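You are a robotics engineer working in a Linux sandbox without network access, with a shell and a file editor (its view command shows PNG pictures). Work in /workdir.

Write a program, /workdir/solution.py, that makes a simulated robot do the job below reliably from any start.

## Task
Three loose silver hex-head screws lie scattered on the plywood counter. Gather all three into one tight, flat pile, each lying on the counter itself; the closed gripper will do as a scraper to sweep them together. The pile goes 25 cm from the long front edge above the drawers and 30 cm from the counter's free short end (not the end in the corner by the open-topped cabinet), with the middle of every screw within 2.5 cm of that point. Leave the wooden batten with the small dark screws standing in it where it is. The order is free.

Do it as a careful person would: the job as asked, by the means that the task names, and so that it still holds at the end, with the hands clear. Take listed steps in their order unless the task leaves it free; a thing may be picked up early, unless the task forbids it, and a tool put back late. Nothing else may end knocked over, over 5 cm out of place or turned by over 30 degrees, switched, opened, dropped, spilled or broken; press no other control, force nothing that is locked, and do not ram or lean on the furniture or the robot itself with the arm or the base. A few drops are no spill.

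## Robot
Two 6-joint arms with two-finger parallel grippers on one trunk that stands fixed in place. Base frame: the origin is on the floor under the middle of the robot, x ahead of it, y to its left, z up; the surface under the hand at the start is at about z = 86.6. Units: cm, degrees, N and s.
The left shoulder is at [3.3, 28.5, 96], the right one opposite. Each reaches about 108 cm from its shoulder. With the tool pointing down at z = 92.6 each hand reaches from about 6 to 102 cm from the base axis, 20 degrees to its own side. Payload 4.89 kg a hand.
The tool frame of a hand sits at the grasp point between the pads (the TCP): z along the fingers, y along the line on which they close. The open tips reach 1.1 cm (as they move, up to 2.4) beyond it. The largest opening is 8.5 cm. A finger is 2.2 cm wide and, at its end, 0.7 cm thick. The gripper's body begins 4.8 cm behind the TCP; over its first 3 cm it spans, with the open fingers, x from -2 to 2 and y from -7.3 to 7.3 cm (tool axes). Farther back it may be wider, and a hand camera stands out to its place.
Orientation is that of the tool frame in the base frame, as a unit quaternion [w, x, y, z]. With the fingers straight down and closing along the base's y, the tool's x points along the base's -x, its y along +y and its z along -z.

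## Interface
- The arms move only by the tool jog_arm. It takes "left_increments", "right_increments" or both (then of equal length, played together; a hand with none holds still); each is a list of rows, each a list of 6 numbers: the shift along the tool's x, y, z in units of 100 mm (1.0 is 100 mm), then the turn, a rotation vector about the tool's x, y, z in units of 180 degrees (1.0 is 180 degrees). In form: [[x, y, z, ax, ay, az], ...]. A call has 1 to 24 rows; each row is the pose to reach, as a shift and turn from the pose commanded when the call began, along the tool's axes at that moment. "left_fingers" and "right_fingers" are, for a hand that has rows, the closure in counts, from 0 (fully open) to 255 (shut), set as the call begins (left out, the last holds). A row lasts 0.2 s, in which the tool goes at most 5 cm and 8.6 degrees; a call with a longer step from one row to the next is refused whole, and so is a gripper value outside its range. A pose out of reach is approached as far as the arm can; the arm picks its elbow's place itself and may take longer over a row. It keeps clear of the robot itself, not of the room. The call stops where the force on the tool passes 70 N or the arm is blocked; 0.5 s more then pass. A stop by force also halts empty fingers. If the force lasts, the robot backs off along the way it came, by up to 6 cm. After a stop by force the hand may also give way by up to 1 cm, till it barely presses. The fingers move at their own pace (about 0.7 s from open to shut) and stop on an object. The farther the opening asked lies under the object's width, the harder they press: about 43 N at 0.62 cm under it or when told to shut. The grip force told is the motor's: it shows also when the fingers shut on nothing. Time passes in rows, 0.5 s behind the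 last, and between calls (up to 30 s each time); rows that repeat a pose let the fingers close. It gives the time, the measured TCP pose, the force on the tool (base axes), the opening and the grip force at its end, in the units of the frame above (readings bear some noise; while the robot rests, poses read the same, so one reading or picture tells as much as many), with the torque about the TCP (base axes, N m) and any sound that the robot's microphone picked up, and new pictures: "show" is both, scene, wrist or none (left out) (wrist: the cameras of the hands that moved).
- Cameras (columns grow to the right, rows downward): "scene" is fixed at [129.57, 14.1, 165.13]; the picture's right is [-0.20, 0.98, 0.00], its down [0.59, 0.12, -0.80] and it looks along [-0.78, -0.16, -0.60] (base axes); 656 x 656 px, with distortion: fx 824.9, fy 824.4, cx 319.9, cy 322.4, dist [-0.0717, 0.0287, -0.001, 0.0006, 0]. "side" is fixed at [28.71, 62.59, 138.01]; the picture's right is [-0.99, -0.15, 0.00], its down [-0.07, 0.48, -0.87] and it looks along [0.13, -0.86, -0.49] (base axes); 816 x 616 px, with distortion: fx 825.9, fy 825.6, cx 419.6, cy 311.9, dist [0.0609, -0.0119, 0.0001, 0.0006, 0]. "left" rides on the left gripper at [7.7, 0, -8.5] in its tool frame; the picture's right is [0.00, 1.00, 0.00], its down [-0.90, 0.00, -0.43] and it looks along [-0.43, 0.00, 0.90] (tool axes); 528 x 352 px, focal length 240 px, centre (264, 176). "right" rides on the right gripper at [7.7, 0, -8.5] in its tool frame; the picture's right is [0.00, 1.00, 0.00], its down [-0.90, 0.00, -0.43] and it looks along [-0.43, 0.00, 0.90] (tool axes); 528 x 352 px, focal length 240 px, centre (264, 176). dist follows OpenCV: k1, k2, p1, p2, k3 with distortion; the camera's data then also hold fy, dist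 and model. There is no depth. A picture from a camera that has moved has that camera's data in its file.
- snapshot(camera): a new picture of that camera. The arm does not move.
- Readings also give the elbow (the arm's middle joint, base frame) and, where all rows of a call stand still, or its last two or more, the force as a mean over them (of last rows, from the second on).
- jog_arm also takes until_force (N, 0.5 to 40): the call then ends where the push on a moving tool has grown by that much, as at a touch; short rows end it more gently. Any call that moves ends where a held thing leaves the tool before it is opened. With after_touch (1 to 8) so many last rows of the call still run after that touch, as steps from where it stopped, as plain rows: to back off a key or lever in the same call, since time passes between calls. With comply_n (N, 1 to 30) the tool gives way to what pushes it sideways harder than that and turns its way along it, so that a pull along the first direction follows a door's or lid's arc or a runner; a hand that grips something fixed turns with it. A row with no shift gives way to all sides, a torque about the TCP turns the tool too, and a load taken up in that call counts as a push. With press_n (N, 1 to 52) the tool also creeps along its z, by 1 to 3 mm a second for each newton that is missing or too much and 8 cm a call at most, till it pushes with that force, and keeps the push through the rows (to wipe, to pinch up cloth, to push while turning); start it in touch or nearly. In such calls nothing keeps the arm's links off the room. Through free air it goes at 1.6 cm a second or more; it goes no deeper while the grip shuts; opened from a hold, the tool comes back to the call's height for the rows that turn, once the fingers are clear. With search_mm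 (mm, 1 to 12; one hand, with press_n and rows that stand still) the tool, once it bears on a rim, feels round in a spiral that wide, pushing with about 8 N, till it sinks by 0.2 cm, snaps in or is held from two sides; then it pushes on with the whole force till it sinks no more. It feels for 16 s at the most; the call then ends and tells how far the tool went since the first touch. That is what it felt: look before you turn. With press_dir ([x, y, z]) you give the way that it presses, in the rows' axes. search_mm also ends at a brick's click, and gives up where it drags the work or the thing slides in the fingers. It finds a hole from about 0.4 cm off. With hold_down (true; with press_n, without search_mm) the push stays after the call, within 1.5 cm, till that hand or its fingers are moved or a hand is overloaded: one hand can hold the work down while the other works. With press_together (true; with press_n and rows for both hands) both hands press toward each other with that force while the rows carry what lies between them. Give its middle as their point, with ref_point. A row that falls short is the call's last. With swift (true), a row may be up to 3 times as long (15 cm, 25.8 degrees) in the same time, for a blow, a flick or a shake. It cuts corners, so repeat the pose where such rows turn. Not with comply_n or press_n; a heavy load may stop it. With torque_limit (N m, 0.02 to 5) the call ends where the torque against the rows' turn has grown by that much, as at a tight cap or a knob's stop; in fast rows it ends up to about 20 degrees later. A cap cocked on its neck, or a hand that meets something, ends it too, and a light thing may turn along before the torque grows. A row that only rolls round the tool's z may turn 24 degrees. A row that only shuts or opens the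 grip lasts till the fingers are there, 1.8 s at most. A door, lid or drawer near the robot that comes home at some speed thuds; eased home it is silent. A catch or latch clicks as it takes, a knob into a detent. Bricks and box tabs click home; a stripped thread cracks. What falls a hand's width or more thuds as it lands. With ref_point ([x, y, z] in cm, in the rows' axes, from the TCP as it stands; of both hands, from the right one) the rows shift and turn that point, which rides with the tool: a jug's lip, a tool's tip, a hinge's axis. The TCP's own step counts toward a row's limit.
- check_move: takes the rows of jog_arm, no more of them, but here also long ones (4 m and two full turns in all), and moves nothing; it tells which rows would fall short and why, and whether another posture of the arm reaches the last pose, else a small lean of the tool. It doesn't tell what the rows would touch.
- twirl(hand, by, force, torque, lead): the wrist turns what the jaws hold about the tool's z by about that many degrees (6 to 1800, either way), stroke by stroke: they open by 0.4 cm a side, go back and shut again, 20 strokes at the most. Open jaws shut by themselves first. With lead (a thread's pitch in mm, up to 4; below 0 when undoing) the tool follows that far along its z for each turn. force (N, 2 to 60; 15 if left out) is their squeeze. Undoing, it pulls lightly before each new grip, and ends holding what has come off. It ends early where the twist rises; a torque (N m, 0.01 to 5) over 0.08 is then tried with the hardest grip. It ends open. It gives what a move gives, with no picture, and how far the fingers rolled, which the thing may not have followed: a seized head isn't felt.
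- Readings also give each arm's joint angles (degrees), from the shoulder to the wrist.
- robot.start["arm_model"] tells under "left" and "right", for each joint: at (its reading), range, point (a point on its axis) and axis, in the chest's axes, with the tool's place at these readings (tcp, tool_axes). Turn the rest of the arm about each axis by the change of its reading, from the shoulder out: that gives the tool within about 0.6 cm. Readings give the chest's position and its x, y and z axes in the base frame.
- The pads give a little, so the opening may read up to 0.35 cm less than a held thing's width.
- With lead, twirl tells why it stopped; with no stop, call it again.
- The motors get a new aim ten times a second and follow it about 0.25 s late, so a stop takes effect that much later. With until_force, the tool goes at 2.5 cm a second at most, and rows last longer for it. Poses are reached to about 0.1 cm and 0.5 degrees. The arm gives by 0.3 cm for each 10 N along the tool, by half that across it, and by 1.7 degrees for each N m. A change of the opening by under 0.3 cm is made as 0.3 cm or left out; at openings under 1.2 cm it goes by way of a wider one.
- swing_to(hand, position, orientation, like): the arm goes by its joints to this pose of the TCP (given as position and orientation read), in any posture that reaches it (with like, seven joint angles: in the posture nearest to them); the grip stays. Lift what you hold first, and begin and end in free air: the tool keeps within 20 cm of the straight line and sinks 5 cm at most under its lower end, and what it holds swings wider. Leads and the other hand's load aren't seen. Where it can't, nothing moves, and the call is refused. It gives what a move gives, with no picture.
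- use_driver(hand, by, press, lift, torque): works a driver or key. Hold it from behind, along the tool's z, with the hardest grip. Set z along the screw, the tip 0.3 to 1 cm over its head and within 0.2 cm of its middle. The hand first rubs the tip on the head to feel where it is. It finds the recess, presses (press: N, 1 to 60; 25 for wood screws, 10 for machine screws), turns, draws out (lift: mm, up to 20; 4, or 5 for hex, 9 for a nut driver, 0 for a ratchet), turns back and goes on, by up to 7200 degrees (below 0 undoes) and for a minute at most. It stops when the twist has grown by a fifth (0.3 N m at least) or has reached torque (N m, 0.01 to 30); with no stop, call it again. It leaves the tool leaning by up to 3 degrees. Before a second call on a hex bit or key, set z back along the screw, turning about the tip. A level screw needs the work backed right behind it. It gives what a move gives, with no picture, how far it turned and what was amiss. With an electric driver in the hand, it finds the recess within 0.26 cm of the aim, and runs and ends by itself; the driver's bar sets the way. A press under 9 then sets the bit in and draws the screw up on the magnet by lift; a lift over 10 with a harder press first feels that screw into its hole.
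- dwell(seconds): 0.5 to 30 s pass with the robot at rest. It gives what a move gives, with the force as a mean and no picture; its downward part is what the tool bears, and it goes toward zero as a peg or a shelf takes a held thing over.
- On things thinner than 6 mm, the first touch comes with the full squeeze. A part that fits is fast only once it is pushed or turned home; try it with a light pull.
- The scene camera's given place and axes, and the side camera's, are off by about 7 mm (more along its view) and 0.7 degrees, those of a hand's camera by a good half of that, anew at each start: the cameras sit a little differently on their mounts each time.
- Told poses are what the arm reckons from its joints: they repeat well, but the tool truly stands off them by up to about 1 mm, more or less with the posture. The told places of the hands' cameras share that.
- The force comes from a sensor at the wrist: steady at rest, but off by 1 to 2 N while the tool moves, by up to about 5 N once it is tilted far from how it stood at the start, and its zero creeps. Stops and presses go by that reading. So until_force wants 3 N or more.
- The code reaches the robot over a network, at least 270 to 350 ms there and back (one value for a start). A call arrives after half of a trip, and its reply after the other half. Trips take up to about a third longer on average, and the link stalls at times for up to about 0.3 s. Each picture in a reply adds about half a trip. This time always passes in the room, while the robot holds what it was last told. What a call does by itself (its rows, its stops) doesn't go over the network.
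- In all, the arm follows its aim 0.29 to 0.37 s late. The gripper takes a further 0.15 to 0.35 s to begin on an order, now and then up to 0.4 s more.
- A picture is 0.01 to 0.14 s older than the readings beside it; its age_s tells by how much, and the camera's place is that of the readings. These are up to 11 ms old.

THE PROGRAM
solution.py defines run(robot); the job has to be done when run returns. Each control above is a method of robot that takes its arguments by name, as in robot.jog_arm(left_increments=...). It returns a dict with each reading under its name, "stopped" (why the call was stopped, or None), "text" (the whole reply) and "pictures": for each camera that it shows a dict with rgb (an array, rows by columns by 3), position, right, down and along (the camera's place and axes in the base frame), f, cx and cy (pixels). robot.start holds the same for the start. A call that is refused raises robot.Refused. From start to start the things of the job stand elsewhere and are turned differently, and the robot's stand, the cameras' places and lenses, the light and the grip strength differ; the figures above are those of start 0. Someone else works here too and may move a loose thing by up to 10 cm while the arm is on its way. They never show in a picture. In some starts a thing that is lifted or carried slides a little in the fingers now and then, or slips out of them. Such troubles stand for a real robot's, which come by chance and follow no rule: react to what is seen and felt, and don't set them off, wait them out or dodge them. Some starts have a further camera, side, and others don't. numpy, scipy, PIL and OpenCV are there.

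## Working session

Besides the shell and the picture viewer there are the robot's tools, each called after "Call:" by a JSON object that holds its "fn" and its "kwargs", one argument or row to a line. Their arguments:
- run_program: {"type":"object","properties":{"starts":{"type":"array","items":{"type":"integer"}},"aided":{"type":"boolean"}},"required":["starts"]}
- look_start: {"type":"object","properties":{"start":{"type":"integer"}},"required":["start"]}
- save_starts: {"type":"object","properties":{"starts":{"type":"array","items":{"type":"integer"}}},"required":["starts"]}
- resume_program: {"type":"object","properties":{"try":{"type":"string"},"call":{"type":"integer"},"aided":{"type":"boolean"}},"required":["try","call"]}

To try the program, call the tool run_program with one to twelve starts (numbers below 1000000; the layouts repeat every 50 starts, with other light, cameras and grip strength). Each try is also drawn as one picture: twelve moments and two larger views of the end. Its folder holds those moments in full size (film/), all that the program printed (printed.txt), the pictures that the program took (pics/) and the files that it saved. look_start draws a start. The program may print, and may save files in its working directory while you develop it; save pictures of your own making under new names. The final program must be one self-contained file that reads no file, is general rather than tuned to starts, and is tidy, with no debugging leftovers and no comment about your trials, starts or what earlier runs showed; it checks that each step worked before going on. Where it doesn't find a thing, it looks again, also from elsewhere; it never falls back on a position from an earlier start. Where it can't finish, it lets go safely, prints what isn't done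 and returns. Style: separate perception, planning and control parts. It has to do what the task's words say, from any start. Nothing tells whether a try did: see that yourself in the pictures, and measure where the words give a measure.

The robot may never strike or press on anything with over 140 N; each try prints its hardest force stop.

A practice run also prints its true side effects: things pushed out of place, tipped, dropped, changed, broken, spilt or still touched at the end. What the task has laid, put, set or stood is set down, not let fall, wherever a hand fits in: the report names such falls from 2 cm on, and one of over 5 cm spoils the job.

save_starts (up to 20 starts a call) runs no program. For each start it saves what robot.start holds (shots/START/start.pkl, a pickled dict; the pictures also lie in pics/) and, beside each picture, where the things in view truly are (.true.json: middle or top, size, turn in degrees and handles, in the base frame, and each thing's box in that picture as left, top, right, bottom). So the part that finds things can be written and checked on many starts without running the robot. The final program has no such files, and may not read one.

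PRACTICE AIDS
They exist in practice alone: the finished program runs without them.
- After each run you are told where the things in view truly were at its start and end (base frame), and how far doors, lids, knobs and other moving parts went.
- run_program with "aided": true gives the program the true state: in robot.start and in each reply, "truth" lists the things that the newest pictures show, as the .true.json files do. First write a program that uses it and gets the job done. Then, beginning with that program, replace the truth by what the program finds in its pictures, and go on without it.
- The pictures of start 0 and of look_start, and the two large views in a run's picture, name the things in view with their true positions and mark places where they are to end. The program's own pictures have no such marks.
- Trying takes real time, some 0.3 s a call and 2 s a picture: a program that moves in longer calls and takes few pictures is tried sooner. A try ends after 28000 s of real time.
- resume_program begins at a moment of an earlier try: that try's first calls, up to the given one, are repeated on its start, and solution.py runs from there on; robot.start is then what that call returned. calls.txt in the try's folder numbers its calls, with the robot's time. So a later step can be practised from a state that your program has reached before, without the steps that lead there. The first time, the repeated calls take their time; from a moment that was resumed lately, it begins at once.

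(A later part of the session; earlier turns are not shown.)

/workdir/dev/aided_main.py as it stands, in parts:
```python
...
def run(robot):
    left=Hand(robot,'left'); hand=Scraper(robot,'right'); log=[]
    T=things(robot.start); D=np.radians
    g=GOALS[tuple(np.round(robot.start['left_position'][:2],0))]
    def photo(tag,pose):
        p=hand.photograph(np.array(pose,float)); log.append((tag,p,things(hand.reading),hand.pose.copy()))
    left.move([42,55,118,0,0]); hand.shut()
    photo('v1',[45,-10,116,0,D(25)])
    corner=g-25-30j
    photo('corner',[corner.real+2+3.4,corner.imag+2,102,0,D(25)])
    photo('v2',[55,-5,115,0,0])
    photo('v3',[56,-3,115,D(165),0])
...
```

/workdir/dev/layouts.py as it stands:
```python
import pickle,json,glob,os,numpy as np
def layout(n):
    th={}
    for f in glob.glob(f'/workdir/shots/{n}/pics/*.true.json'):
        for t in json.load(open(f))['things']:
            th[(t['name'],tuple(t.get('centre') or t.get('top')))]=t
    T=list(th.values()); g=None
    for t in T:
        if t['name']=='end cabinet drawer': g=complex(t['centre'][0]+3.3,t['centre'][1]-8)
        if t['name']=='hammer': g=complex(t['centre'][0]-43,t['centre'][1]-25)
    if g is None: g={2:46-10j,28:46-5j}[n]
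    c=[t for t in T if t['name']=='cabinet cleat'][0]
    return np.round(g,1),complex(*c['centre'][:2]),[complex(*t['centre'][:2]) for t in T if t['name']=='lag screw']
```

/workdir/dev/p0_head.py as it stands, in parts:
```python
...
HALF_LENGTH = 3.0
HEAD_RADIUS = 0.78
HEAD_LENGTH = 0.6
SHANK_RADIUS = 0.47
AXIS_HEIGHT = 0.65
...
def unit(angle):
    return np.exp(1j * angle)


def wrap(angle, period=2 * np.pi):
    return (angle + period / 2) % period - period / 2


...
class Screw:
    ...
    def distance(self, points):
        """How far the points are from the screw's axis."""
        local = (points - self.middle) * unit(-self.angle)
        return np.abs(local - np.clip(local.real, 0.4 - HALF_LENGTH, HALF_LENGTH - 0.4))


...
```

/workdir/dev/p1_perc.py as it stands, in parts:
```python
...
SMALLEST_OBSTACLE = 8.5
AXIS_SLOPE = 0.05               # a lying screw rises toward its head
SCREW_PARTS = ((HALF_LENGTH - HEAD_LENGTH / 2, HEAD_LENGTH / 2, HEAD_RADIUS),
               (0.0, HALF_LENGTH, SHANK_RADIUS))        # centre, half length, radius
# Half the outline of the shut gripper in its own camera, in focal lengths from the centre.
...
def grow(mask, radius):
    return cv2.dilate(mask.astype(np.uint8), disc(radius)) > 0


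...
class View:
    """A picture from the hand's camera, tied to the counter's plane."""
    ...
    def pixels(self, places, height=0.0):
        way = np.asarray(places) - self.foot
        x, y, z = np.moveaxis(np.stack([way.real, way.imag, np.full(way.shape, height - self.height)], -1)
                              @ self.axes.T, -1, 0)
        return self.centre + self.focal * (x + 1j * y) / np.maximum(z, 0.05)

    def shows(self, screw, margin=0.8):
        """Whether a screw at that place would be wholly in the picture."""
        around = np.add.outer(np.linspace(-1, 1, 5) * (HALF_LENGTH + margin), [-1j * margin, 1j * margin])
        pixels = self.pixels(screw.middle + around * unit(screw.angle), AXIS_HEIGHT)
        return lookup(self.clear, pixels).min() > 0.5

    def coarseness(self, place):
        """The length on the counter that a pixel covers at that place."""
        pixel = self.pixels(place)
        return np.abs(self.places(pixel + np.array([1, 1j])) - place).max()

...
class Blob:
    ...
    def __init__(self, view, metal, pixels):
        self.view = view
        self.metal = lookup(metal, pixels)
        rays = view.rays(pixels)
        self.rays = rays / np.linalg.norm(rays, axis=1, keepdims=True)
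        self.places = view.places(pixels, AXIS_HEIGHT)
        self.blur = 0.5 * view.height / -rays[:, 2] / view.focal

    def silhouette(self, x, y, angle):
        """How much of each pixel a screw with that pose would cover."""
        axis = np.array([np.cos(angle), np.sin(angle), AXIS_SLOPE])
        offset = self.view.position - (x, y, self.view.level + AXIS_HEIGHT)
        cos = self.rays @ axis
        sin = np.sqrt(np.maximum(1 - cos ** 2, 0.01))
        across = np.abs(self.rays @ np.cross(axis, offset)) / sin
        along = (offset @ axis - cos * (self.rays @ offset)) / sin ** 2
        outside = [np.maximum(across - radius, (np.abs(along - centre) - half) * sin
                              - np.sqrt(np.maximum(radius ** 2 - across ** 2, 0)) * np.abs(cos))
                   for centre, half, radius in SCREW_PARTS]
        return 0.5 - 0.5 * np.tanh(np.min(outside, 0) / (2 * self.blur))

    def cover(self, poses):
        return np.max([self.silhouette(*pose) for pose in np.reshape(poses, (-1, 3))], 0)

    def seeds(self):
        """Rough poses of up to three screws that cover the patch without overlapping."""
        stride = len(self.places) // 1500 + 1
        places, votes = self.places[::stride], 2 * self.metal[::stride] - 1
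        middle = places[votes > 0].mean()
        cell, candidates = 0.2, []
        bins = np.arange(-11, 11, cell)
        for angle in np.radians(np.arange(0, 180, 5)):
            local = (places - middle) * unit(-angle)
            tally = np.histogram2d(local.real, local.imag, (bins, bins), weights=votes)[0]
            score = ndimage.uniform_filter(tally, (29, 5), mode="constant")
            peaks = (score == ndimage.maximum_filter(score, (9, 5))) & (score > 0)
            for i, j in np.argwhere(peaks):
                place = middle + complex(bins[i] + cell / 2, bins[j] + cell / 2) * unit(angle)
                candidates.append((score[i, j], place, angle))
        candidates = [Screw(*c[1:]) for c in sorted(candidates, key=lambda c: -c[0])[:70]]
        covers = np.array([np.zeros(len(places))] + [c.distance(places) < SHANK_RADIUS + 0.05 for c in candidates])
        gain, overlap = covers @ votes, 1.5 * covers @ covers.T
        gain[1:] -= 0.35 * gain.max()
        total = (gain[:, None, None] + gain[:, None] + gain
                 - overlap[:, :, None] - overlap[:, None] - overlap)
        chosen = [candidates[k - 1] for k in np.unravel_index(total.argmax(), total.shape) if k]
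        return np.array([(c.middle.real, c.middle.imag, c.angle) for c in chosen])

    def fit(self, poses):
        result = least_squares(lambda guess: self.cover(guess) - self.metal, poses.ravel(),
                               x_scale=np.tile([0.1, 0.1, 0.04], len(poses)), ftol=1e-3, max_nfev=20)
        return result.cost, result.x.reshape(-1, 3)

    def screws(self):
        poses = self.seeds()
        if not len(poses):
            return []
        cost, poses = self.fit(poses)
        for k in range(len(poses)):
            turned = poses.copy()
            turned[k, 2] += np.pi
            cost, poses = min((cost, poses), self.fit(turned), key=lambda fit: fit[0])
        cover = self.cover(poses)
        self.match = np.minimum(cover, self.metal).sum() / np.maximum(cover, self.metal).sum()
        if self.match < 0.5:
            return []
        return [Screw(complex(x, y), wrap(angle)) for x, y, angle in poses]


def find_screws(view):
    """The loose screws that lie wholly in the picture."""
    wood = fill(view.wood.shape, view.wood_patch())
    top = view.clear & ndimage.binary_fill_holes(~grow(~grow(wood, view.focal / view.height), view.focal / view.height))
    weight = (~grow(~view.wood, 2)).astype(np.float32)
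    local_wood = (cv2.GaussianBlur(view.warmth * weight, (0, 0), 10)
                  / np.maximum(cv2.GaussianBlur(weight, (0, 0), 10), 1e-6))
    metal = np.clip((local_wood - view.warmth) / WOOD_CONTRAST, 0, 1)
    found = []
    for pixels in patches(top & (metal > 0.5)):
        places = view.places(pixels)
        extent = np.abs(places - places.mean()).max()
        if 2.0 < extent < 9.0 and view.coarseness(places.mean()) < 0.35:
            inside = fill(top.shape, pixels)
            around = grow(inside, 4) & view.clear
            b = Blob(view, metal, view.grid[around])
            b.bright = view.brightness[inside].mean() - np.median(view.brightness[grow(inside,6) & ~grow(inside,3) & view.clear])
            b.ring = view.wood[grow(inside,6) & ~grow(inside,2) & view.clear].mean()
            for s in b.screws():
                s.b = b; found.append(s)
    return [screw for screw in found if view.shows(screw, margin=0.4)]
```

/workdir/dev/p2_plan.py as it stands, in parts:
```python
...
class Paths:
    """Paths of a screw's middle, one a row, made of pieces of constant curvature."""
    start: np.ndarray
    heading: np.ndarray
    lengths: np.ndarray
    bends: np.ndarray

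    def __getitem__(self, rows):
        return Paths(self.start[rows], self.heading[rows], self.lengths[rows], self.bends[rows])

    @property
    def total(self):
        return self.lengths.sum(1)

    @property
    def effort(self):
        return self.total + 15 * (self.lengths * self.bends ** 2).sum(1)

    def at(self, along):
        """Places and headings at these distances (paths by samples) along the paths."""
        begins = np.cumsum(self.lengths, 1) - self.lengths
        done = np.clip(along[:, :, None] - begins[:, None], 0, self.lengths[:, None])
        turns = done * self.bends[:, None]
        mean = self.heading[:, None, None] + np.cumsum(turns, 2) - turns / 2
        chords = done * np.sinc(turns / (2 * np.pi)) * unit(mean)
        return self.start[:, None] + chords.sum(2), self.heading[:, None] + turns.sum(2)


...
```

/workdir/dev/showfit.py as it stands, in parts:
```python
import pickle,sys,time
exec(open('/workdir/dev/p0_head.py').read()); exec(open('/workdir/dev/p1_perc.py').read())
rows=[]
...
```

View /workdir/dev/g.png

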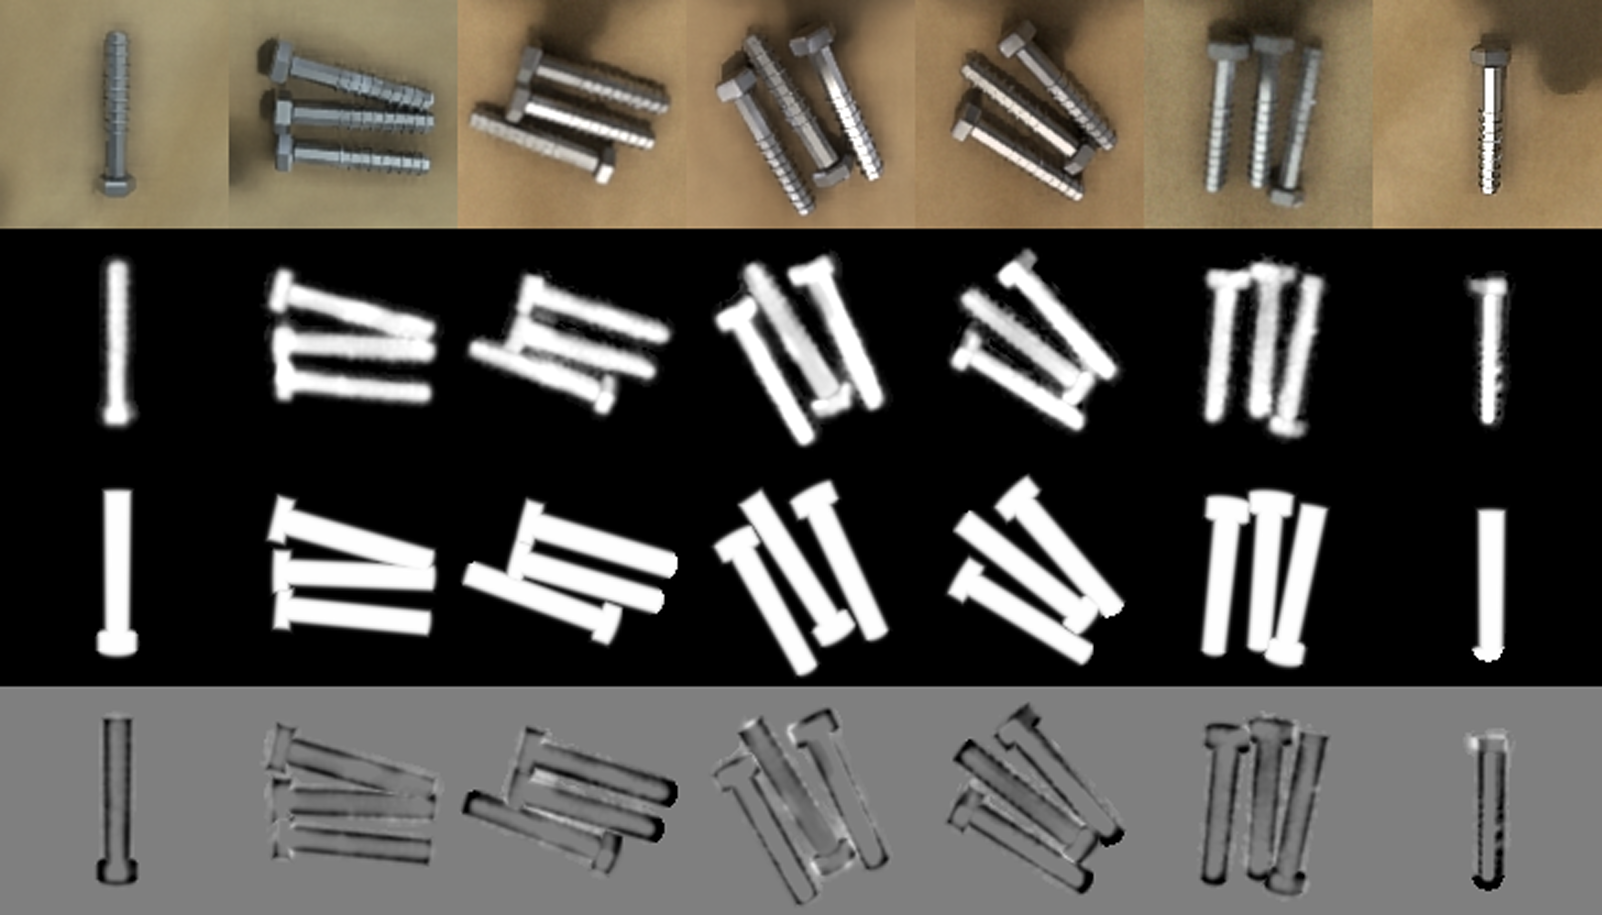

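```bash
cd /workdir && python3 - <<'E'
s=open('dev/p1_perc.py').read()
s=s.replace("around = grow(inside, 4) & view.clear","around = grow(inside, 2 + 0.7 * view.focal / view.height) & view.clear")
s=s.replace("""SCREW_PARTS = ((HALF_LENGTH - HEAD_LENGTH / 2, HEAD_LENGTH / 2, HEAD_RADIUS),
               (0.0, HALF_LENGTH, SHANK_RADIUS))        # centre, half length, radius""","""SCREW_PARTS = ((2.7, 0.3, 0.7), (0.0, 2.9, 0.4))   # centre, half length and radius, as they look
BLUR = 0.5""").replace("self.blur = 0.5 *","self.blur = ").replace("(2 * self.blur)","(2 * BLUR * self.blur)")
open('dev/p1_perc.py','w').write(s)
E
cat > dev/tune.py <<'E'
import pickle,sys,time
exec(open('/workdir/dev/p0_head.py').read()); exec(open('/workdir/dev/p1_perc.py').read())
B=[]
for n in range(8):
    L=pickle.load(open(f'/workdir/runs/008_start{n}/log.pkl','rb'))
    for tag,p,T,pose in L[4:20:2]:
        v=View(p,86.6,np.zeros(6)); S=find_screws(v)
        for s in S:
            if sum(o.b is s.b for o in S)==1 and s.b.ring>0.9 and v.coarseness(s.middle)<0.13: B.append([s.b,np.array([[s.middle.real,s.middle.imag,s.angle]])])
print(len(B))
def setp(q):
    global SCREW_PARTS,BLUR,AXIS_SLOPE
    SCREW_PARTS=((q[0],q[1],q[2]),(0.0,q[3],q[4])); BLUR=q[5]; AXIS_SLOPE=q[7]
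q=np.array([2.7,.3,.7,2.9,.4,.5,1,0.05])
for it in range(5):
    def f(q):
        setp(q); return np.concatenate([q[6]*b.cover(P)-b.metal for b,P in B])
    r=least_squares(f,q); q=r.x; setp(q); print(q.round(3),r.cost)
    for e in B: e[1]=e[0].fit(e[1])[1]
E
python3 dev/tune.py
```

```text
90
[2.744 0.185 0.605 2.837 0.352 0.995 1.026 0.062] 1952.3766888905957
[2.744 0.183 0.6   2.834 0.35  1.002 1.032 0.07 ] 1917.6481381161736
[2.744 0.183 0.6   2.836 0.351 1.004 1.032 0.077] 1912.2497393695141
[2.744 0.183 0.598 2.838 0.351 1.005 1.033 0.081] 1909.3217010361882
[2.745 0.184 0.597 2.839 0.351 1.006 1.033 0.085] 1907.3394063325554
```

```bash
cd /workdir && python3 - <<'E'
s=open('dev/p1_perc.py').read()
s=s.replace("((2.7, 0.3, 0.7), (0.0, 2.9, 0.4))","((2.73, 0.2, 0.62), (0.0, 2.85, 0.36))").replace("BLUR = 0.5","BLUR = 1.0").replace("AXIS_SLOPE = 0.05 ","AXIS_SLOPE = 0.06 ")
s=s.replace("""            cost, poses = min((cost, poses), self.fit(turned), key=lambda fit: fit[0])
""","""            other = self.fit(turned); self.margins.append(abs(other[0]-cost)/min(other[0],cost))
            cost, poses = min((cost, poses), other, key=lambda fit: fit[0])
""").replace("        poses = self.seeds()\n","        poses = self.seeds(); self.margins=[]\n")
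s=s.replace("""            for s in b.screws():
                s.b = b; found.append(s)""","""            for k,s in enumerate(b.screws()):
                s.b = b; s.margin=b.margins[k]; found.append(s)""")
s=s.replace("c.distance(places) < SHANK_RADIUS + 0.05","c.distance(places) < SHANK_RADIUS")
open('dev/p1_perc.py','w').write(s)
E
cat > dev/evalscrews.py <<'E'
import pickle,sys,time
exec(open('/workdir/dev/p0_head.py').read()); exec(open('/workdir/dev/p1_perc.py').read())
good=[]
for d in sys.argv[1:]:
    L=pickle.load(open(f'/workdir/runs/{d}/log.pkl','rb')); K=None
    for i,(tag,p,T,pose) in enumerate(L):
        v=View(p,86.6,np.zeros(6)); S=find_screws(v)
        TS=[Screw(complex(*t['centre'][:2]),np.radians(t['yaw'])) for t in T if t['name']=='lag screw']
        if K is None or len(K)<3: K=[Screw(t.middle,np.radians(290)) for t in TS]
        for a,b in zip(*linear_sum_assignment([[abs(k.middle-t.middle) for t in TS] for k in K])):
            K[a]=Screw(TS[b].middle,K[a].angle+wrap(TS[b].angle-K[a].angle,np.pi))
        TS=K
        for t in TS:
            if v.shows(t,1.3) and v.coarseness(t.middle)<0.3 and not any(abs(s.middle-t.middle)<2 for s in S): print(d,i,tag,'MISS',np.round(v.pixels(t.middle)))
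        for s in S:
            t=min(TS,key=lambda t:abs(t.middle-s.middle)) if TS else Screw(0,0)
            st=(s.b.match,s.b.bright,s.b.ring,abs(wrap(s.angle-t.angle))*57.3,s.margin,v.coarseness(s.middle))
            if abs(t.middle-s.middle)>2 or st[3]>7: print(d,i,tag,'FALSE',np.round(v.pixels(s.middle)),round(abs(t.middle-s.middle),1),*np.round(st,2))
            else: good.append(st)
print(len(good)); print(np.percentile(good,[0,1,5,50,95,100],axis=0).round(2))
E
python3 dev/evalscrews.py 008_start{0..7}
```

```text
008_start3 1 corner FALSE (277+150j) 25.7 0.76 -0.22 0.52 20.15 0.03 0.11
008_start4 0 v1 FALSE (143+121j) 31.5 0.58 -0.27 0.5 111.41 0.04 0.17
008_start4 1 corner FALSE (465+184j) 10.6 0.53 -0.16 0.68 21.16 0.29 0.11
008_start6 0 v1 FALSE (118+95j) 27.5 0.67 -0.07 0.5 111.59 0.07 0.17
008_start7 1 corner FALSE (418+185j) 14.8 0.54 0.03 0.79 19.11 0.12 0.11
342
[[ 0.62 -0.28  0.91  0.01  0.1   0.07]
 [ 0.64 -0.23  0.92  0.01  0.12  0.08]
 [ 0.71 -0.14  0.94  0.08  0.18  0.08]
 [ 0.82  0.02  1.    1.15  1.04  0.09]
 [ 0.86  0.24  1.    3.32  3.65  0.17]
 [ 0.88  0.54  1.    5.76  6.1   0.22]]
```

```bash
cd /workdir && cat > dev/p1_perc.py <<'E'
# --------------------------------------------------------------------------
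# Perception
# --------------------------------------------------------------------------

WOOD_CONTRAST = 0.32            # how much warmer wood looks than anything grey
EDGE_STRENGTH = 0.021
SMALLEST_OBSTACLE = 8.5
AXIS_SLOPE = 0.06               # a lying screw rises toward its head
# Head and shank as they show against the wood: centre, half length and radius.
SCREW_PARTS = ((2.73, 0.2, 0.62), (0.0, 2.85, 0.36))
# Half the outline of the shut gripper in its own camera, in focal lengths from the centre.
GRIPPER_OUTLINE = np.array([(0.10, 0.05), (0.18, 0.10), (0.22, 0.27), (0.38, 0.27), (1.2, 0.75)])
MOUNT_SPREAD = np.array([0.4, 0.4, 0.4, 0.008, 0.008, 0.008])
MAP_CELL = 0.25
MAP_ORIGIN = -10 - 10j
MAP_SHAPE = (400, 360)


def grow(mask, radius):
    return cv2.distanceTransform((~mask).astype(np.uint8), cv2.DIST_L2, cv2.DIST_MASK_PRECISE) <= radius


def shrink(mask, radius):
    return ~grow(~mask, radius)


def patches(mask):
    """The connected parts of a mask, each as its pixels (column + i row)."""
    labels, _ = ndimage.label(mask, np.ones((3, 3)))
    return [columns + 1j * rows for rows, columns in ndimage.value_indices(labels, ignore_value=0).values()]


def mask_of(pixels, shape):
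    mask = np.zeros(shape, bool)
    mask[pixels.imag.astype(int), pixels.real.astype(int)] = True
    return mask


def lookup(image, pixels):
    """An image's values at these pixels, 0 outside it."""
    pixels = np.asarray(pixels)
    values = ndimage.map_coordinates(image, [pixels.imag.ravel(), pixels.real.ravel()], output=float, order=1)
    return values.reshape(pixels.shape)


def pixel_grid(shape):
    rows, columns = np.indices(shape)
    return columns + 1j * rows


class View:
    """A picture from the hand's camera, tied to the counter's plane."""

    def __init__(self, picture, level, mount):
        self.picture = picture
        self.focal, self.centre = picture["f"], complex(picture["cx"], picture["cy"])
        self.adjust(level, mount)
        rgb = self._undistorted()
        self.shape = rgb.shape[:2]
        self.grid = pixel_grid(self.shape)
        outline = np.r_[GRIPPER_OUTLINE, GRIPPER_OUTLINE[::-1] * (-1, 1)] * self.focal + (picture["cx"], picture["cy"])
        self.clear = cv2.fillPoly(np.ones(self.shape, np.uint8), [outline.astype(np.int32)], 0) > 0
        self.brightness = np.log(rgb.mean(2) + 15)
        red, green, blue = np.log(cv2.GaussianBlur(rgb, (0, 0), 0.7) + 15).transpose(2, 0, 1)
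        self.warmth = (red + green) / 2 - blue
        wood_warmth = max(np.percentile(self.warmth[self.clear], 88) - 0.03, 0.25)
        self.wood = self.clear & (self.warmth > wood_warmth - WOOD_CONTRAST / 2)
        stretches = patches(grow(shrink(self.wood, 2), 2))
        self.top = mask_of(max(stretches, key=len, default=np.zeros(0, complex)), self.shape)

    def _undistorted(self):
        rgb = np.asarray(self.picture["rgb"], np.float32)
        if self.picture.get("dist") is None:
            return rgb
        ideal = np.array([[self.focal, 0, self.centre.real], [0, self.focal, self.centre.imag], [0, 0, 1]])
        lens = ideal.copy()
        lens[1, 1] = self.picture.get("fy", self.focal)
        return cv2.undistort(rgb, lens, np.array(self.picture["dist"], float), None, ideal)

    def adjust(self, level, mount):
        """Set the counter's level, and the camera's shift and turn on its mount."""
        axes = np.array([self.picture[name] for name in ("right", "down", "along")], float)
        position = np.asarray(self.picture["position"], float) + mount[:3] @ axes
        self.axes = Rotation.from_rotvec(mount[3:]).as_matrix().T @ axes
        self.foot, self.height = complex(*position[:2]), position[2] - level

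    def rays(self, pixels):
        flat = (np.asarray(pixels) - self.centre) / self.focal
        return np.stack([flat.real, flat.imag, np.ones(flat.shape)], -1) @ self.axes

    def places(self, pixels, height=0.0):
        """Where the pixels' rays come down to that height over the counter."""
        x, y, z = np.moveaxis(self.rays(pixels), -1, 0)
        return self.foot + (x + 1j * y) * (self.height - height) / np.maximum(-z, 0.05)

    def pixels(self, places, height=0.0):
        way = np.asarray(places) - self.foot
        way = np.stack([way.real, way.imag, np.full(way.shape, height - self.height)], -1)
        x, y, z = np.moveaxis(way @ self.axes.T, -1, 0)
        return self.centre + self.focal * (x + 1j * y) / np.maximum(z, 0.05)

    def grain(self, place):
        """The length on the counter that a pixel covers at that place."""
        return np.abs(self.places(self.pixels(place) + np.array([1, 1j])) - place).max()

    def shows(self, screw, margin):
        """Whether the screw, with a margin round it, is wholly in the picture."""
        around = np.add.outer(np.linspace(-1, 1, 5) * (HALF_LENGTH + margin), [-1j * margin, 1j * margin])
        pixels = self.pixels(screw.middle + around * unit(screw.angle), AXIS_HEIGHT)
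        return lookup(self.clear, pixels).min() > 0.5

    def sharp_edges(self):
        """The outlines of things; soft shadows and the wood's grain don't count."""
        fine, coarse = (ndimage.gaussian_filter(self.brightness, sigma, order=(0, 1))
                        + 1j * ndimage.gaussian_filter(self.brightness, sigma, order=(1, 0))
                        for sigma in (1.2, 3.0))
        return (np.abs(fine - coarse) > EDGE_STRENGTH) & (np.abs(fine) > np.abs(coarse))


def find_corner(view):
    """The counter's front corner at its free end and the direction from there to the back, or None."""
    points = view.places(view.grid[view.top & grow(~view.top, 1) & shrink(view.clear, 3)])
    points = points[np.abs(points - view.foot) < 2 * view.height]
    if len(points) < 60:
        return None
    pixel = view.height / view.focal

    def on_end(direction):
        inward = (points * unit(-direction)).imag
        return inward < np.partition(inward, 10)[10] + 2.5 * pixel

    direction = max(np.radians(np.arange(-35, 35, 0.25)), key=lambda angle: on_end(angle).sum())
    for _ in range(2):
        end = (points * unit(-direction))[on_end(direction)]
        if len(end) < 30:
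            return None
        direction += np.polyfit(end.real, end.imag, 1)[0]
    local = points * unit(-direction)
    end = local[on_end(direction)]
    front = local[(np.abs(local.imag - np.median(end.imag) - 2.75) < 2.0)
                  & (np.abs(local.real - end.real.min()) < 1.5)]
    if len(front) < 10 or np.ptp(front.imag) < 3.0:
        return None
    corner = complex(np.median(front.real), np.median(end.imag)) - (1 + 1j) * pixel / 2
    return corner * unit(direction), direction


class Blob:
    """A grey patch on the wood, to be explained by one or more screws."""

    def __init__(self, view, pixels, greyness):
        self.view, self.greyness = view, greyness
        rays = view.rays(pixels)
        self.rays = rays / np.linalg.norm(rays, axis=1, keepdims=True)
        self.places = view.places(pixels, AXIS_HEIGHT)
        self.blur = 2 * view.height / -rays[:, 2] / view.focal

    def silhouette(self, x, y, angle):
        """How much of each pixel a screw with that pose would cover."""
        axis = np.array([np.cos(angle), np.sin(angle), AXIS_SLOPE])
        offset = np.array([self.view.foot.real - x, self.view.foot.imag - y, self.view.height - AXIS_HEIGHT])
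        cos = self.rays @ axis
        sin = np.sqrt(np.maximum(1 - cos ** 2, 0.01))
        across = np.abs(self.rays @ np.cross(axis, offset)) / sin
        along = (offset @ axis - cos * (self.rays @ offset)) / sin ** 2
        outside = [np.maximum(across - radius, (np.abs(along - centre) - half) * sin
                              - np.sqrt(np.maximum(radius ** 2 - across ** 2, 0)) * np.abs(cos))
                   for centre, half, radius in SCREW_PARTS]
        return 0.5 - 0.5 * np.tanh(np.min(outside, 0) / self.blur)

    def cover(self, poses):
        return np.max([self.silhouette(*pose) for pose in np.reshape(poses, (-1, 3))], 0)

    def seeds(self):
        """Rough poses of up to three screws that cover the patch without overlapping."""
        stride = len(self.places) // 2000 + 1
        places, votes = self.places[::stride], 2 * self.greyness[::stride] - 0.8
        middle = np.average(self.places, weights=self.greyness)
        cell, peaks = 0.2, []
        bins = np.arange(-11, 11, cell)
        for angle in np.radians(np.arange(0, 180, 5)):
            local = (places - middle) * unit(-angle)
            tally = np.histogram2d(local.real, local.imag, (bins, bins), weights=votes)[0]
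            score = ndimage.uniform_filter(tally, (29, 4), mode="constant")
            for i, j in np.argwhere((score == ndimage.maximum_filter(score, (9, 5))) & (score > 1e-3)):
                peaks.append((score[i, j], Screw(middle + complex(bins[i] + cell / 2, bins[j]) * unit(angle), angle)))
        options = [screw for _, screw in sorted(peaks, key=lambda peak: -peak[0])[:80]]
        covers = np.array([np.zeros(len(places))] + [screw.distance(places) < 0.42 for screw in options])
        gain, overlap = covers @ votes, 1.5 * covers @ covers.T
        gain[1:] -= 0.35 * gain.max()
        total = gain[:, None, None] + gain[:, None] + gain - overlap[:, :, None] - overlap[:, None] - overlap
        chosen = [options[k - 1] for k in np.unravel_index(total.argmax(), total.shape) if k]
        return np.array([(screw.middle.real, screw.middle.imag, screw.angle) for screw in chosen])

    def fit(self, poses):
        result = least_squares(lambda guess: self.cover(guess) - self.greyness, poses.ravel(),
                               x_scale=np.tile([0.1, 0.1, 0.04], len(poses)), ftol=1e-3, max_nfev=20)
        return result.cost, result.x.reshape(-1, 3)

    def screws(self):
        poses = self.seeds()
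        if not len(poses):
            return []
        cost, poses = self.fit(poses)
        for k in range(len(poses)):
            turned = poses.copy()
            turned[k, 2] += np.pi
            cost, poses = min((cost, poses), self.fit(turned), key=lambda fit: fit[0])
        cover = self.cover(poses)
        if np.minimum(cover, self.greyness).sum() < 0.56 * np.maximum(cover, self.greyness).sum():
            return []
        return [Screw(complex(x, y), wrap(angle)) for x, y, angle in poses]


def find_screws(view):
    """The loose screws that lie wholly in the picture."""
    cm = view.focal / view.height
    ground = view.clear & ndimage.binary_fill_holes(shrink(grow(view.top, cm), cm + 1))
    weight = shrink(view.wood, 2).astype(np.float32)
    wood_warmth = (cv2.GaussianBlur(view.warmth * weight, (0, 0), 10)
                   / np.maximum(cv2.GaussianBlur(weight, (0, 0), 10), 1e-6))
    greyness = np.clip((wood_warmth - view.warmth) / WOOD_CONTRAST, 0, 1)
    found = []
    for pixels in patches(ground & (greyness > 0.5)):
        places = view.places(pixels)
        if not 2.0 < np.abs(places - places.mean()).max() < 10.0 or view.grain(places.mean()) > 0.3:
            continue
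        patch = mask_of(pixels, view.shape)
        around = grow(patch, 2 + 0.7 * cm) & view.clear
        if view.wood[around & ~grow(patch, 2)].mean() > 0.75:
            found += Blob(view, view.grid[around], greyness[around]).screws()
    return [screw for screw in found if view.shows(screw, 0.4)]


def calibrate(views, level):
    """The camera's shift and turn on its mount with which the views agree on the screws and the corner."""
    marks = {}
    for view in views:
        for screw in find_screws(view):
            key = next((key for key in marks if abs(key - screw.middle) < 2.0), screw.middle)
            ends = screw.middle + np.array([-1.5, 1.5]) * unit(wrap(screw.angle - np.angle(key), np.pi) + np.angle(key))
            marks.setdefault(key, []).append((view, view.pixels(screw.middle, AXIS_HEIGHT), AXIS_HEIGHT))
        corner = find_corner(view)
        if corner is not None:
            key = next((key for key in marks if abs(key - corner[0]) < 2.0), corner[0])
            marks.setdefault(key, []).append((view, view.pixels(corner[0]), 0.0))

    def misfit(mount):
        for view in views:
            view.adjust(level, mount)
        misses = [np.zeros(0, complex)]
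        for sightings in marks.values():
            places = np.array([view.places(pixel, height) for view, pixel, height in sightings])
            spread = np.array([0.06 + 0.4 * view.grain(place) for (view, _, _), place in zip(sightings, places)])
            misses.append((places - np.average(places, weights=spread ** -2)) / spread)
        return np.r_[np.concatenate(misses).view(float), mount / MOUNT_SPREAD]

    result = least_squares(misfit, np.zeros(6), x_scale=MOUNT_SPREAD, loss="soft_l1", f_scale=1.5)
    calibrate.res = misfit(result.x)
    return result.x
E
cat > dev/evalcal.py <<'E'
import pickle,sys,time
exec(open('/workdir/dev/p0_head.py').read()); exec(open('/workdir/dev/p1_perc.py').read()); exec(open('/workdir/dev/layouts.py').read())
for sel in ([0,1,2,3,4,5,6],[0,1,2,3]):
  for n in range(8):
    L=pickle.load(open(f'/workdir/runs/008_start{n}/log.pkl','rb')); g=layout(n)[0]
    V=[View(L[i][1],86.6,np.zeros(6)) for i in sel]
    m=calibrate(V,86.6); C=[find_corner(v) for v in V]
    E=[]
    for tag,p,T,pose in L[7:-1]:
        v=View(p,86.6,m); TS=[complex(*t['centre'][:2]) for t in T if t['name']=='lag screw']
        for s in find_screws(v):
            t=min(TS,key=lambda t:abs(t-s.middle)); E.append((s.middle-t,(s.middle-t)*unit(-s.angle),(s.middle-t)*unit(-pose[3]),v.grain(s.middle)))
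    E=np.array(E); 
    print(n,m[:3].round(2),np.degrees(m[3:]).round(2),'res %d %.2f'%(len(calibrate.res)-6,calibrate.res[:-6].std()),[None if c is None else '%.2f %.2f %.2f°'%((c[0]-g+25+30j).real,(c[0]-g+25+30j).imag,np.degrees(c[1])) for c in C if c],'| base',E[:,0].mean().round(2),'screw',E[:,1].mean().round(2),'tool',E[:,2].mean().round(2),'max %.2f rms %.2f'%(np.abs(E[:,0]).max(),np.sqrt((np.abs(E[:,0])**2).mean())))
E
python3 dev/evalcal.py
```

```text
0 [-0.26 -0.14  0.09] [0.   0.51 0.39] res 20 0.37 ['-0.25 0.24 -0.18°', '-0.29 0.20 -2.68°', '-0.21 0.20 -0.32°'] | base (-0.07+0.08j) screw (-0.07-0.07j) tool (-0.06+0.04j) max 0.27 rms 0.15
1 [-0.34  0.16 -0.7 ] [-0.46 -0.05  0.03] res 26 0.26 ['-0.01 -0.00 -0.28°', '-0.11 -0.05 -1.02°', '-0.07 -0.00 0.08°'] | base (-0-0.03j) screw (-0.02-0.01j) tool (-0-0j) max 0.20 rms 0.09
2 [-0.05 -0.47  0.16] [ 0.19 -0.14  0.16] res 24 0.42 ['0.10 0.26 0.06°', '0.22 0.16 0.54°'] | base (-0.03+0.16j) screw (-0.13-0.03j) tool (0.13+0.05j) max 0.65 rms 0.22
3 [ 0.05 -0.21  0.73] [-0.89 -0.27 -0.15] res 26 0.41 ['-0.22 0.20 -0.31°', '-0.14 0.02 -2.30°', '-0.01 0.10 0.10°'] | base (0.09+0.01j) screw (-0.04-0.04j) tool (0.05+0.06j) max 0.26 rms 0.15
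4 [ 0.49  0.09 -0.66] [0.01 0.2  0.04] res 20 0.32 ['0.20 0.22 -0.17°', '0.20 0.24 0.07°'] | base (0.14+0.05j) screw (-0.07+0.13j) tool (0.05-0.11j) max 0.35 rms 0.18
5 [ 0.35  0.25 -0.36] [-0.18  0.14  0.04] res 24 0.50 ['-0.03 0.14 -0.20°', '-0.06 -0.07 0.01°', '-0.05 0.19 -0.10°'] | base (0.21+0.05j) screw (-0.02+0j) tool (0.07+0.17j) max 0.54 rms 0.25
6 [-0.27  0.09 -0.46] [-0.09  0.05  0.54] res 22 0.42 ['-0.20 0.09 0.03°', '-0.31 0.04 -2.46°', '-0.24 0.18 0.26°'] | base (-0.07+0.06j) screw (-0.05-0.07j) tool (-0.06+0.04j) max 0.27 rms 0.14
7 [ 0.25 -0.16  0.17] [0.08 0.18 0.25] res 22 0.38 ['-0.14 0.08 0.18°', '-0.13 -0.06 0.50°'] | base (-0.05+0.01j) screw (-0.03-0.05j) tool (-0.02-0.03j) max 0.21 rms 0.11
0 [ 0.02 -0.03  0.18] [0.05 0.28 0.33] res 12 0.15 ['-0.15 0.30 -0.08°', '-0.19 0.37 -2.62°', '-0.15 0.34 -0.46°'] | base (-0.01+0.14j) screw (-0.1-0.03j) tool (0.05+0.23j) max 0.41 rms 0.27
1 [-0.26  0.38 -0.64] [-0.2  -0.12  0.  ] res 18 0.20 ['0.02 0.01 -0.13°', '-0.01 0.01 -0.98°', '0.00 0.07 -0.11°'] | base (0.09+0j) screw (0.03+0.03j) tool (0.13+0.05j) max 0.32 rms 0.17
2 [-0.01 -0.36 -0.17] [ 0.28 -0.2   0.12] res 12 0.20 ['-0.03 -0.04 0.16°', '0.02 -0.11 0.45°'] | base (-0.06+0.17j) screw (-0.13-0.05j) tool (0.16+0.09j) max 0.91 rms 0.28
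3 [-0.01  0.12  0.72] [-0.48 -0.13 -0.3 ] res 18 0.40 ['-0.13 0.11 0.14°', '0.00 0.01 -2.12°', '0.12 0.03 -0.08°'] | base (0.15-0.08j) screw (-0.04-0.02j) tool (0.24+0.03j) max 0.40 rms 0.27
4 [ 0.3   0.01 -0.03] [-0.06  0.44  0.02] res 10 0.06 ['0.45 0.54 -0.18°', '0.49 0.58 0.27°'] | base (0.25+0.14j) screw (-0.17+0.24j) tool (0.15-0.21j) max 0.76 rms 0.41
5 [ 0.41  0.36 -0.3 ] [-0.02  0.16  0.03] res 16 0.45 ['-0.02 0.21 -0.09°', '-0.02 -0.00 0.03°', '0.02 0.20 -0.20°'] | base (0.27+0.05j) screw (-0.02+0.01j) tool (0.14+0.22j) max 0.61 rms 0.32
6 [-0.15  0.14 -0.47] [-0.01  0.    0.52] res 14 0.17 ['-0.22 0.13 0.10°', '-0.30 0.14 -2.44°', '-0.20 0.14 0.18°'] | base (-0.03+0.11j) screw (-0.07-0.08j) tool (-0.04+0.15j) max 0.31 rms 0.19
7 [ 0.35 -0.04  0.04] [0.14 0.06 0.05] res 12 0.10 ['-0.08 -0.10 0.41°', '-0.09 -0.13 0.54°'] | base (0.02-0.03j) screw (0.01+0j) tool (0.07+0.02j) max 0.23 rms 0.13
```

```bash
cd /workdir && sed -i 's/0.06 + 0.4 \* view.grain(place)/0.03 + 0.15 * view.grain(place)/' dev/p1_perc.py && sed -i 's/for sel in .*/for sel in ([0,1,2,3,4,5,6],[0,1,2,3,4,5,6,7]):/' dev/evalcal.py && python3 dev/evalcal.py; python3 - <<'E'
import pickle,numpy as np
exec(open('/workdir/dev/layouts.py').read())
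P=[]
for n in range(40):
    s=pickle.load(open(f'/workdir/shots/{n}/start.pkl','rb')); P.append(s['left_position']+s['right_position'])
print(np.min(P,0),np.max(P,0))
E
```

```text
0 [-0.28 -0.13  0.1 ] [0.03 0.53 0.45] res 20 0.80 ['-0.28 0.25 -0.21°', '-0.30 0.19 -2.74°', '-0.24 0.20 -0.37°'] | base (-0.08+0.07j) screw (-0.07-0.07j) tool (-0.06+0.03j) max 0.29 rms 0.15
1 [-0.35  0.15 -0.73] [-0.49 -0.06  0.01] res 26 0.57 ['-0.01 -0.02 -0.27°', '-0.11 -0.05 -1.00°', '-0.08 -0.02 0.11°'] | base (-0.01-0.03j) screw (-0.02-0.01j) tool (-0.01-0.01j) max 0.20 rms 0.09
2 [-0.05 -0.47  0.18] [ 0.18 -0.15  0.2 ] res 24 0.93 ['0.09 0.27 0.02°', '0.19 0.20 0.51°'] | base (-0.03+0.16j) screw (-0.13-0.03j) tool (0.13+0.04j) max 0.64 rms 0.22
3 [ 0.07 -0.26  0.74] [-0.99 -0.3  -0.17] res 26 0.88 ['-0.18 0.22 -0.37°', '-0.15 0.02 -2.29°', '-0.02 0.11 0.18°'] | base (0.08+0.02j) screw (-0.04-0.04j) tool (0.04+0.06j) max 0.23 rms 0.14
4 [ 0.51  0.1  -0.73] [0.02 0.17 0.04] res 20 0.68 ['0.17 0.16 -0.17°', '0.16 0.22 0.05°'] | base (0.14+0.05j) screw (-0.07+0.13j) tool (0.05-0.1j) max 0.31 rms 0.17
5 [ 0.37  0.25 -0.37] [-0.19  0.13  0.04] res 24 1.14 ['-0.04 0.13 -0.21°', '-0.06 -0.07 0.00°', '-0.06 0.19 -0.11°'] | base (0.21+0.05j) screw (-0.02+0j) tool (0.07+0.18j) max 0.55 rms 0.26
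6 [-0.28  0.11 -0.49] [-0.06  0.06  0.61] res 22 0.95 ['-0.26 0.09 -0.02°', '-0.32 0.04 -2.53°', '-0.30 0.17 0.18°'] | base (-0.07+0.06j) screw (-0.05-0.07j) tool (-0.06+0.05j) max 0.27 rms 0.14
7 [ 0.26 -0.16  0.17] [0.07 0.15 0.3 ] res 22 0.86 ['-0.16 0.09 0.13°', '-0.16 -0.02 0.45°'] | base (-0.05+0.01j) screw (-0.03-0.05j) tool (-0.02-0.03j) max 0.21 rms 0.11
0 [-0.31 -0.1   0.1 ] [0.07 0.56 0.43] res 22 0.85 ['-0.27 0.25 -0.17°', '-0.29 0.17 -2.72°', '-0.23 0.18 -0.38°'] | base (-0.07+0.06j) screw (-0.06-0.07j) tool (-0.05+0.02j) max 0.26 rms 0.14
1 [-0.36  0.15 -0.73] [-0.48 -0.04  0.02] res 28 0.58 ['-0.01 -0.03 -0.27°', '-0.12 -0.06 -1.01°', '-0.09 -0.03 0.11°'] | base (-0.01-0.04j) screw (-0.02-0.02j) tool (-0.01-0.02j) max 0.20 rms 0.10
2 [-0.06 -0.47  0.18] [ 0.19 -0.15  0.2 ] res 26 0.91 ['0.09 0.27 0.02°', '0.19 0.19 0.51°'] | base (-0.02+0.16j) screw (-0.13-0.03j) tool (0.13+0.04j) max 0.64 rms 0.22
3 [ 0.08 -0.26  0.74] [-1.   -0.31 -0.16] res 28 0.85 ['-0.18 0.22 -0.38°', '-0.15 0.02 -2.30°', '-0.02 0.11 0.18°'] | base (0.08+0.02j) screw (-0.04-0.04j) tool (0.03+0.07j) max 0.23 rms 0.14
4 [ 0.52  0.09 -0.74] [-0.    0.15  0.04] res 22 0.67 ['0.17 0.16 -0.17°', '0.15 0.21 0.06°'] | base (0.13+0.04j) screw (-0.06+0.12j) tool (0.04-0.1j) max 0.31 rms 0.16
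5 [ 0.34  0.26 -0.37] [-0.17  0.15  0.04] res 26 1.13 ['-0.04 0.13 -0.20°', '-0.06 -0.08 0.00°', '-0.06 0.19 -0.11°'] | base (0.2+0.04j) screw (-0.02+0j) tool (0.08+0.16j) max 0.55 rms 0.25
6 [-0.3   0.11 -0.49] [-0.05  0.07  0.61] res 24 0.92 ['-0.26 0.09 -0.01°', '-0.32 0.03 -2.53°', '-0.30 0.17 0.18°'] | base (-0.07+0.06j) screw (-0.05-0.07j) tool (-0.06+0.04j) max 0.26 rms 0.13
7 [ 0.23 -0.15  0.17] [0.08 0.18 0.3 ] res 24 0.87 ['-0.16 0.09 0.14°', '-0.16 -0.03 0.46°'] | base (-0.05+0.01j) screw (-0.03-0.05j) tool (-0.01-0.04j) max 0.23 rms 0.11
[ 48.51   9.7  105.83  48.86 -45.61 105.83] [ 67.12  33.07 116.79  67.34 -17.86 116.29]
```

View /workdir/start0/pics/000_scene.png

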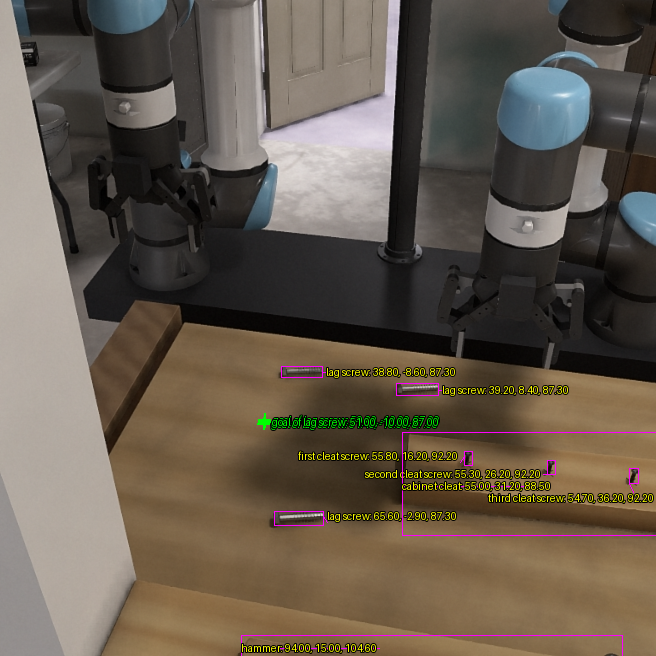

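```bash
cd /workdir && cat > dev/t.py <<'E'
import pickle,sys,time
exec(open('/workdir/dev/p0_head.py').read()); exec(open('/workdir/dev/p1_perc.py').read()); exec(open('/workdir/dev/layouts.py').read())
for n in (5,2):
    L=pickle.load(open(f'/workdir/runs/008_start{n}/log.pkl','rb')); g=layout(n)[0]
    V=[View(L[i][1],86.6,np.zeros(6)) for i in range(7)]
    m=calibrate(V,86.6)
    for tag,p,T,pose in L:
        v=View(p,86.6,m); TS=[complex(*t['centre'][:2]) for t in T if t['name']=='lag screw']; o=[]
        for s in find_screws(v):
            t=min(TS,key=lambda t:abs(t-s.middle)); px=v.pixels(s.middle); e=s.middle-t; o.append('[%d,%d] %.2f %.2f a%.0f'%(px.real,px.imag,e.real,e.imag,np.degrees(s.angle)))
        print(tag,'yaw %.0f age %.2f'%(np.degrees(pose[3]),p['age_s']),*o)
E
python3 dev/t.py
```

```text
v1 yaw 0 age 0.03 [377,95] 0.04 0.14 a-71 [243,103] 0.00 -0.09 a-71
corner yaw -0 age 0.05 [438,233] -0.04 0.13 a-70
v2 yaw 0 age 0.04 [294,108] 0.11 -0.08 a-70
v3 yaw 165 age 0.03 [244,133] 0.16 -0.04 a-71
cal yaw 165 age 0.06 [260,132] 0.07 -0.04 a-71
cal yaw 75 age 0.04 [259,132] 0.08 0.02 a-71
cal yaw -15 age 0.03 [260,133] 0.11 0.03 a-70 [46,205] -0.04 0.09 a-70
new yaw -70 age 0.05 [260,132] 0.14 0.07 a-70
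after yaw -106 age 0.03 [257,121] 0.11 0.01 a-95 [462,167] 0.15 -0.12 a-70
after yaw 61 age 0.03 [130,127] 0.04 -0.07 a-70 [261,136] 0.05 0.19 a-117
after yaw -9 age 0.03 [260,139] 0.21 0.11 a172
after yaw -45 age 0.04 [258,135] 0.29 0.10 a138 [363,148] 0.14 -0.02 a-70
new yaw -70 age 0.04 [261,133] 0.17 -0.02 a-70 [165,163] 0.31 0.23 a138
after yaw -61 age 0.05 [260,129] 0.24 0.10 a-63 [198,153] 0.28 0.19 a138
after yaw -44 age 0.04 [19,59] 0.13 0.10 a-70 [259,135] 0.24 0.12 a-47 [243,145] 0.34 0.10 a138
new yaw -70 age 0.04 [488,100] 0.32 0.05 a-46 [471,118] 0.55 0.00 a137 [259,133] 0.14 0.03 a-70
after yaw -76 age 0.04 [415,75] 0.27 0.06 a-47 [402,95] 0.44 0.04 a137 [257,132] 0.06 -0.00 a-74
after yaw -53 age 0.04 [346,121] 0.24 0.06 a-47 [330,132] 0.34 0.09 a137 [329,132] 0.33 0.07 a137 [259,133] 0.04 -0.01 a-51
after yaw -44 age 0.03 [259,129] 0.08 -0.01 a-42 [293,132] 0.23 0.09 a-47 [276,141] 0.31 0.06 a138 [259,129] 0.10 -0.00 a-42
final yaw -0 age 0.05 [250,119] 0.09 0.01 a-42 [271,144] 0.22 0.10 a-47
final yaw 90 age 0.04 [274,123] 0.05 -0.02 a-41 [247,144] 0.22 0.06 a-47
end yaw 90 age 0.05 [269,102] 0.13 -0.03 a-41 [256,105] 0.28 0.08 a138 [252,117] 0.26 0.02 a-46
v1 yaw 0 age 0.03 [286,118] -0.06 0.17 a-70 [345,125] -0.08 0.27 a-71
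corner yaw -0 age 0.04
v2 yaw 0 age 0.05 [272,115] 0.03 0.06 a-70
v3 yaw 165 age 0.03 [272,132] -0.09 0.15 a-70
cal yaw 165 age 0.04 [262,140] -0.03 0.07 a-70 [146,157] -0.10 0.39 a-70
cal yaw 75 age 0.03 [267,140] -0.10 0.14 a-70 [55,220] -0.01 0.06 a-69
cal yaw -15 age 0.02 [387,124] -0.06 0.19 a-70 [266,142] -0.05 0.15 a-70
new yaw 110 age 0.02 [266,142] -0.08 0.13 a-70
after yaw 65 age 0.03 [266,144] 0.02 0.17 a-112 [351,216] -0.19 0.50 a-70
after yaw 63 age 0.03 [265,138] -0.04 0.21 a-117 [407,217] -0.27 0.58 a-69
after yaw 95 age 0.02 [266,145] 0.01 0.18 a-84 [176,203] -0.08 0.23 a-70
new yaw 110 age 0.03 [387,100] 0.04 0.02 a-84 [264,142] -0.08 0.11 a-71
after yaw 136 age 0.03 [266,145] -0.09 0.07 a-42 [449,173] 0.03 0.10 a-83
after yaw 151 age 0.03 [264,141] -0.09 0.09 a-31 [361,206] 0.03 0.07 a-83
after yaw 108 age 0.03 [265,141] -0.04 0.15 a-73 [333,151] -0.01 0.15 a-84
after yaw 96 age 0.04 [282,141] 0.02 0.19 a-83
new yaw 110 age 0.03 [266,141] -0.08 0.16 a-70
after yaw 130 age 0.05 [265,142] -0.12 0.08 a-49
after yaw 26 age 0.04 [266,137] -0.05 0.10 a23
after yaw 84 age 0.05 [266,139] 0.11 0.14 a80 [198,153] -0.04 0.16 a-84 [184,162] -0.07 0.12 a-87
after yaw 96 age 0.04 [264,143] 0.16 0.11 a94 [247,147] -0.02 0.17 a-84
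final yaw 1 age 0.02 [263,141] -0.07 0.17 a-84 [259,125] 0.13 0.21 a94 [271,157] -0.08 0.10 a-87
final yaw 90 age 0.04 [281,133] 0.18 0.10 a94 [265,139] -0.03 0.17 a-84
end yaw 90 age 0.03 [264,114] 0.03 0.19 a-84 [253,120] -0.02 0.15 a-88 [275,110] 0.24 0.18 a94
```

```bash
cd /workdir && cat > dev/showfit.py <<'E'
import pickle,sys,time
exec(open('/workdir/dev/p0_head.py').read()); exec(open('/workdir/dev/p1_perc.py').read())
BL=[]
_s=Blob.screws
def scr(self):
    r=_s(self); BL.append((self,r)); return r
Blob.screws=scr
rows=[]
for a in sys.argv[1:]:
    d,i=a.split(':')
    L=pickle.load(open(f'/workdir/runs/{d}/log.pkl','rb')); p=L[int(i)][1]; BL.clear()
    v=View(p,86.6,np.zeros(6)); find_screws(v); b,S=max(BL,key=lambda e:e[0].greyness.sum())
    print(a,[(len(b.greyness),len(r)) for b,r in BL])
    px=np.round(v.pixels(b.places,AXIS_HEIGHT)); r,c=px.imag.astype(int),px.real.astype(int)
    m=np.zeros(v.clear.shape); m[r,c]=b.greyness; cv=m*0; sd=m*0
    if S: cv[r,c]=b.cover([(s.middle.real,s.middle.imag,s.angle) for s in S])
    r0,c0=min(max(int(r.mean())-60,0),232),min(max(int(c.mean())-60,0),408); sl=np.s_[r0:r0+120,c0:c0+120]
    g=lambda a: np.repeat((np.clip(a,0,1)*255).astype('u1')[...,None],3,2)
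    rows.append(np.vstack([p['rgb'][sl][...,::-1],g(m[sl]),g(cv[sl])]))
cv2.imwrite('dev/g.png',cv2.resize(np.hstack(rows),None,fx=2.2,fy=2.2,interpolation=cv2.INTER_CUBIC))
E
python3 dev/showfit.py 008_start5:17 008_start5:18 008_start5:19 008_start5:20 008_start2:20
```

```text
008_start5:17 [(2829, 2), (2652, 1), (2596, 1)]
008_start5:18 [(2696, 1), (4213, 3)]
008_start5:19 [(2727, 1), (2556, 1)]
008_start5:20 [(2690, 1), (2653, 2)]
008_start2:20 [(2543, 1), (3936, 2)]
```

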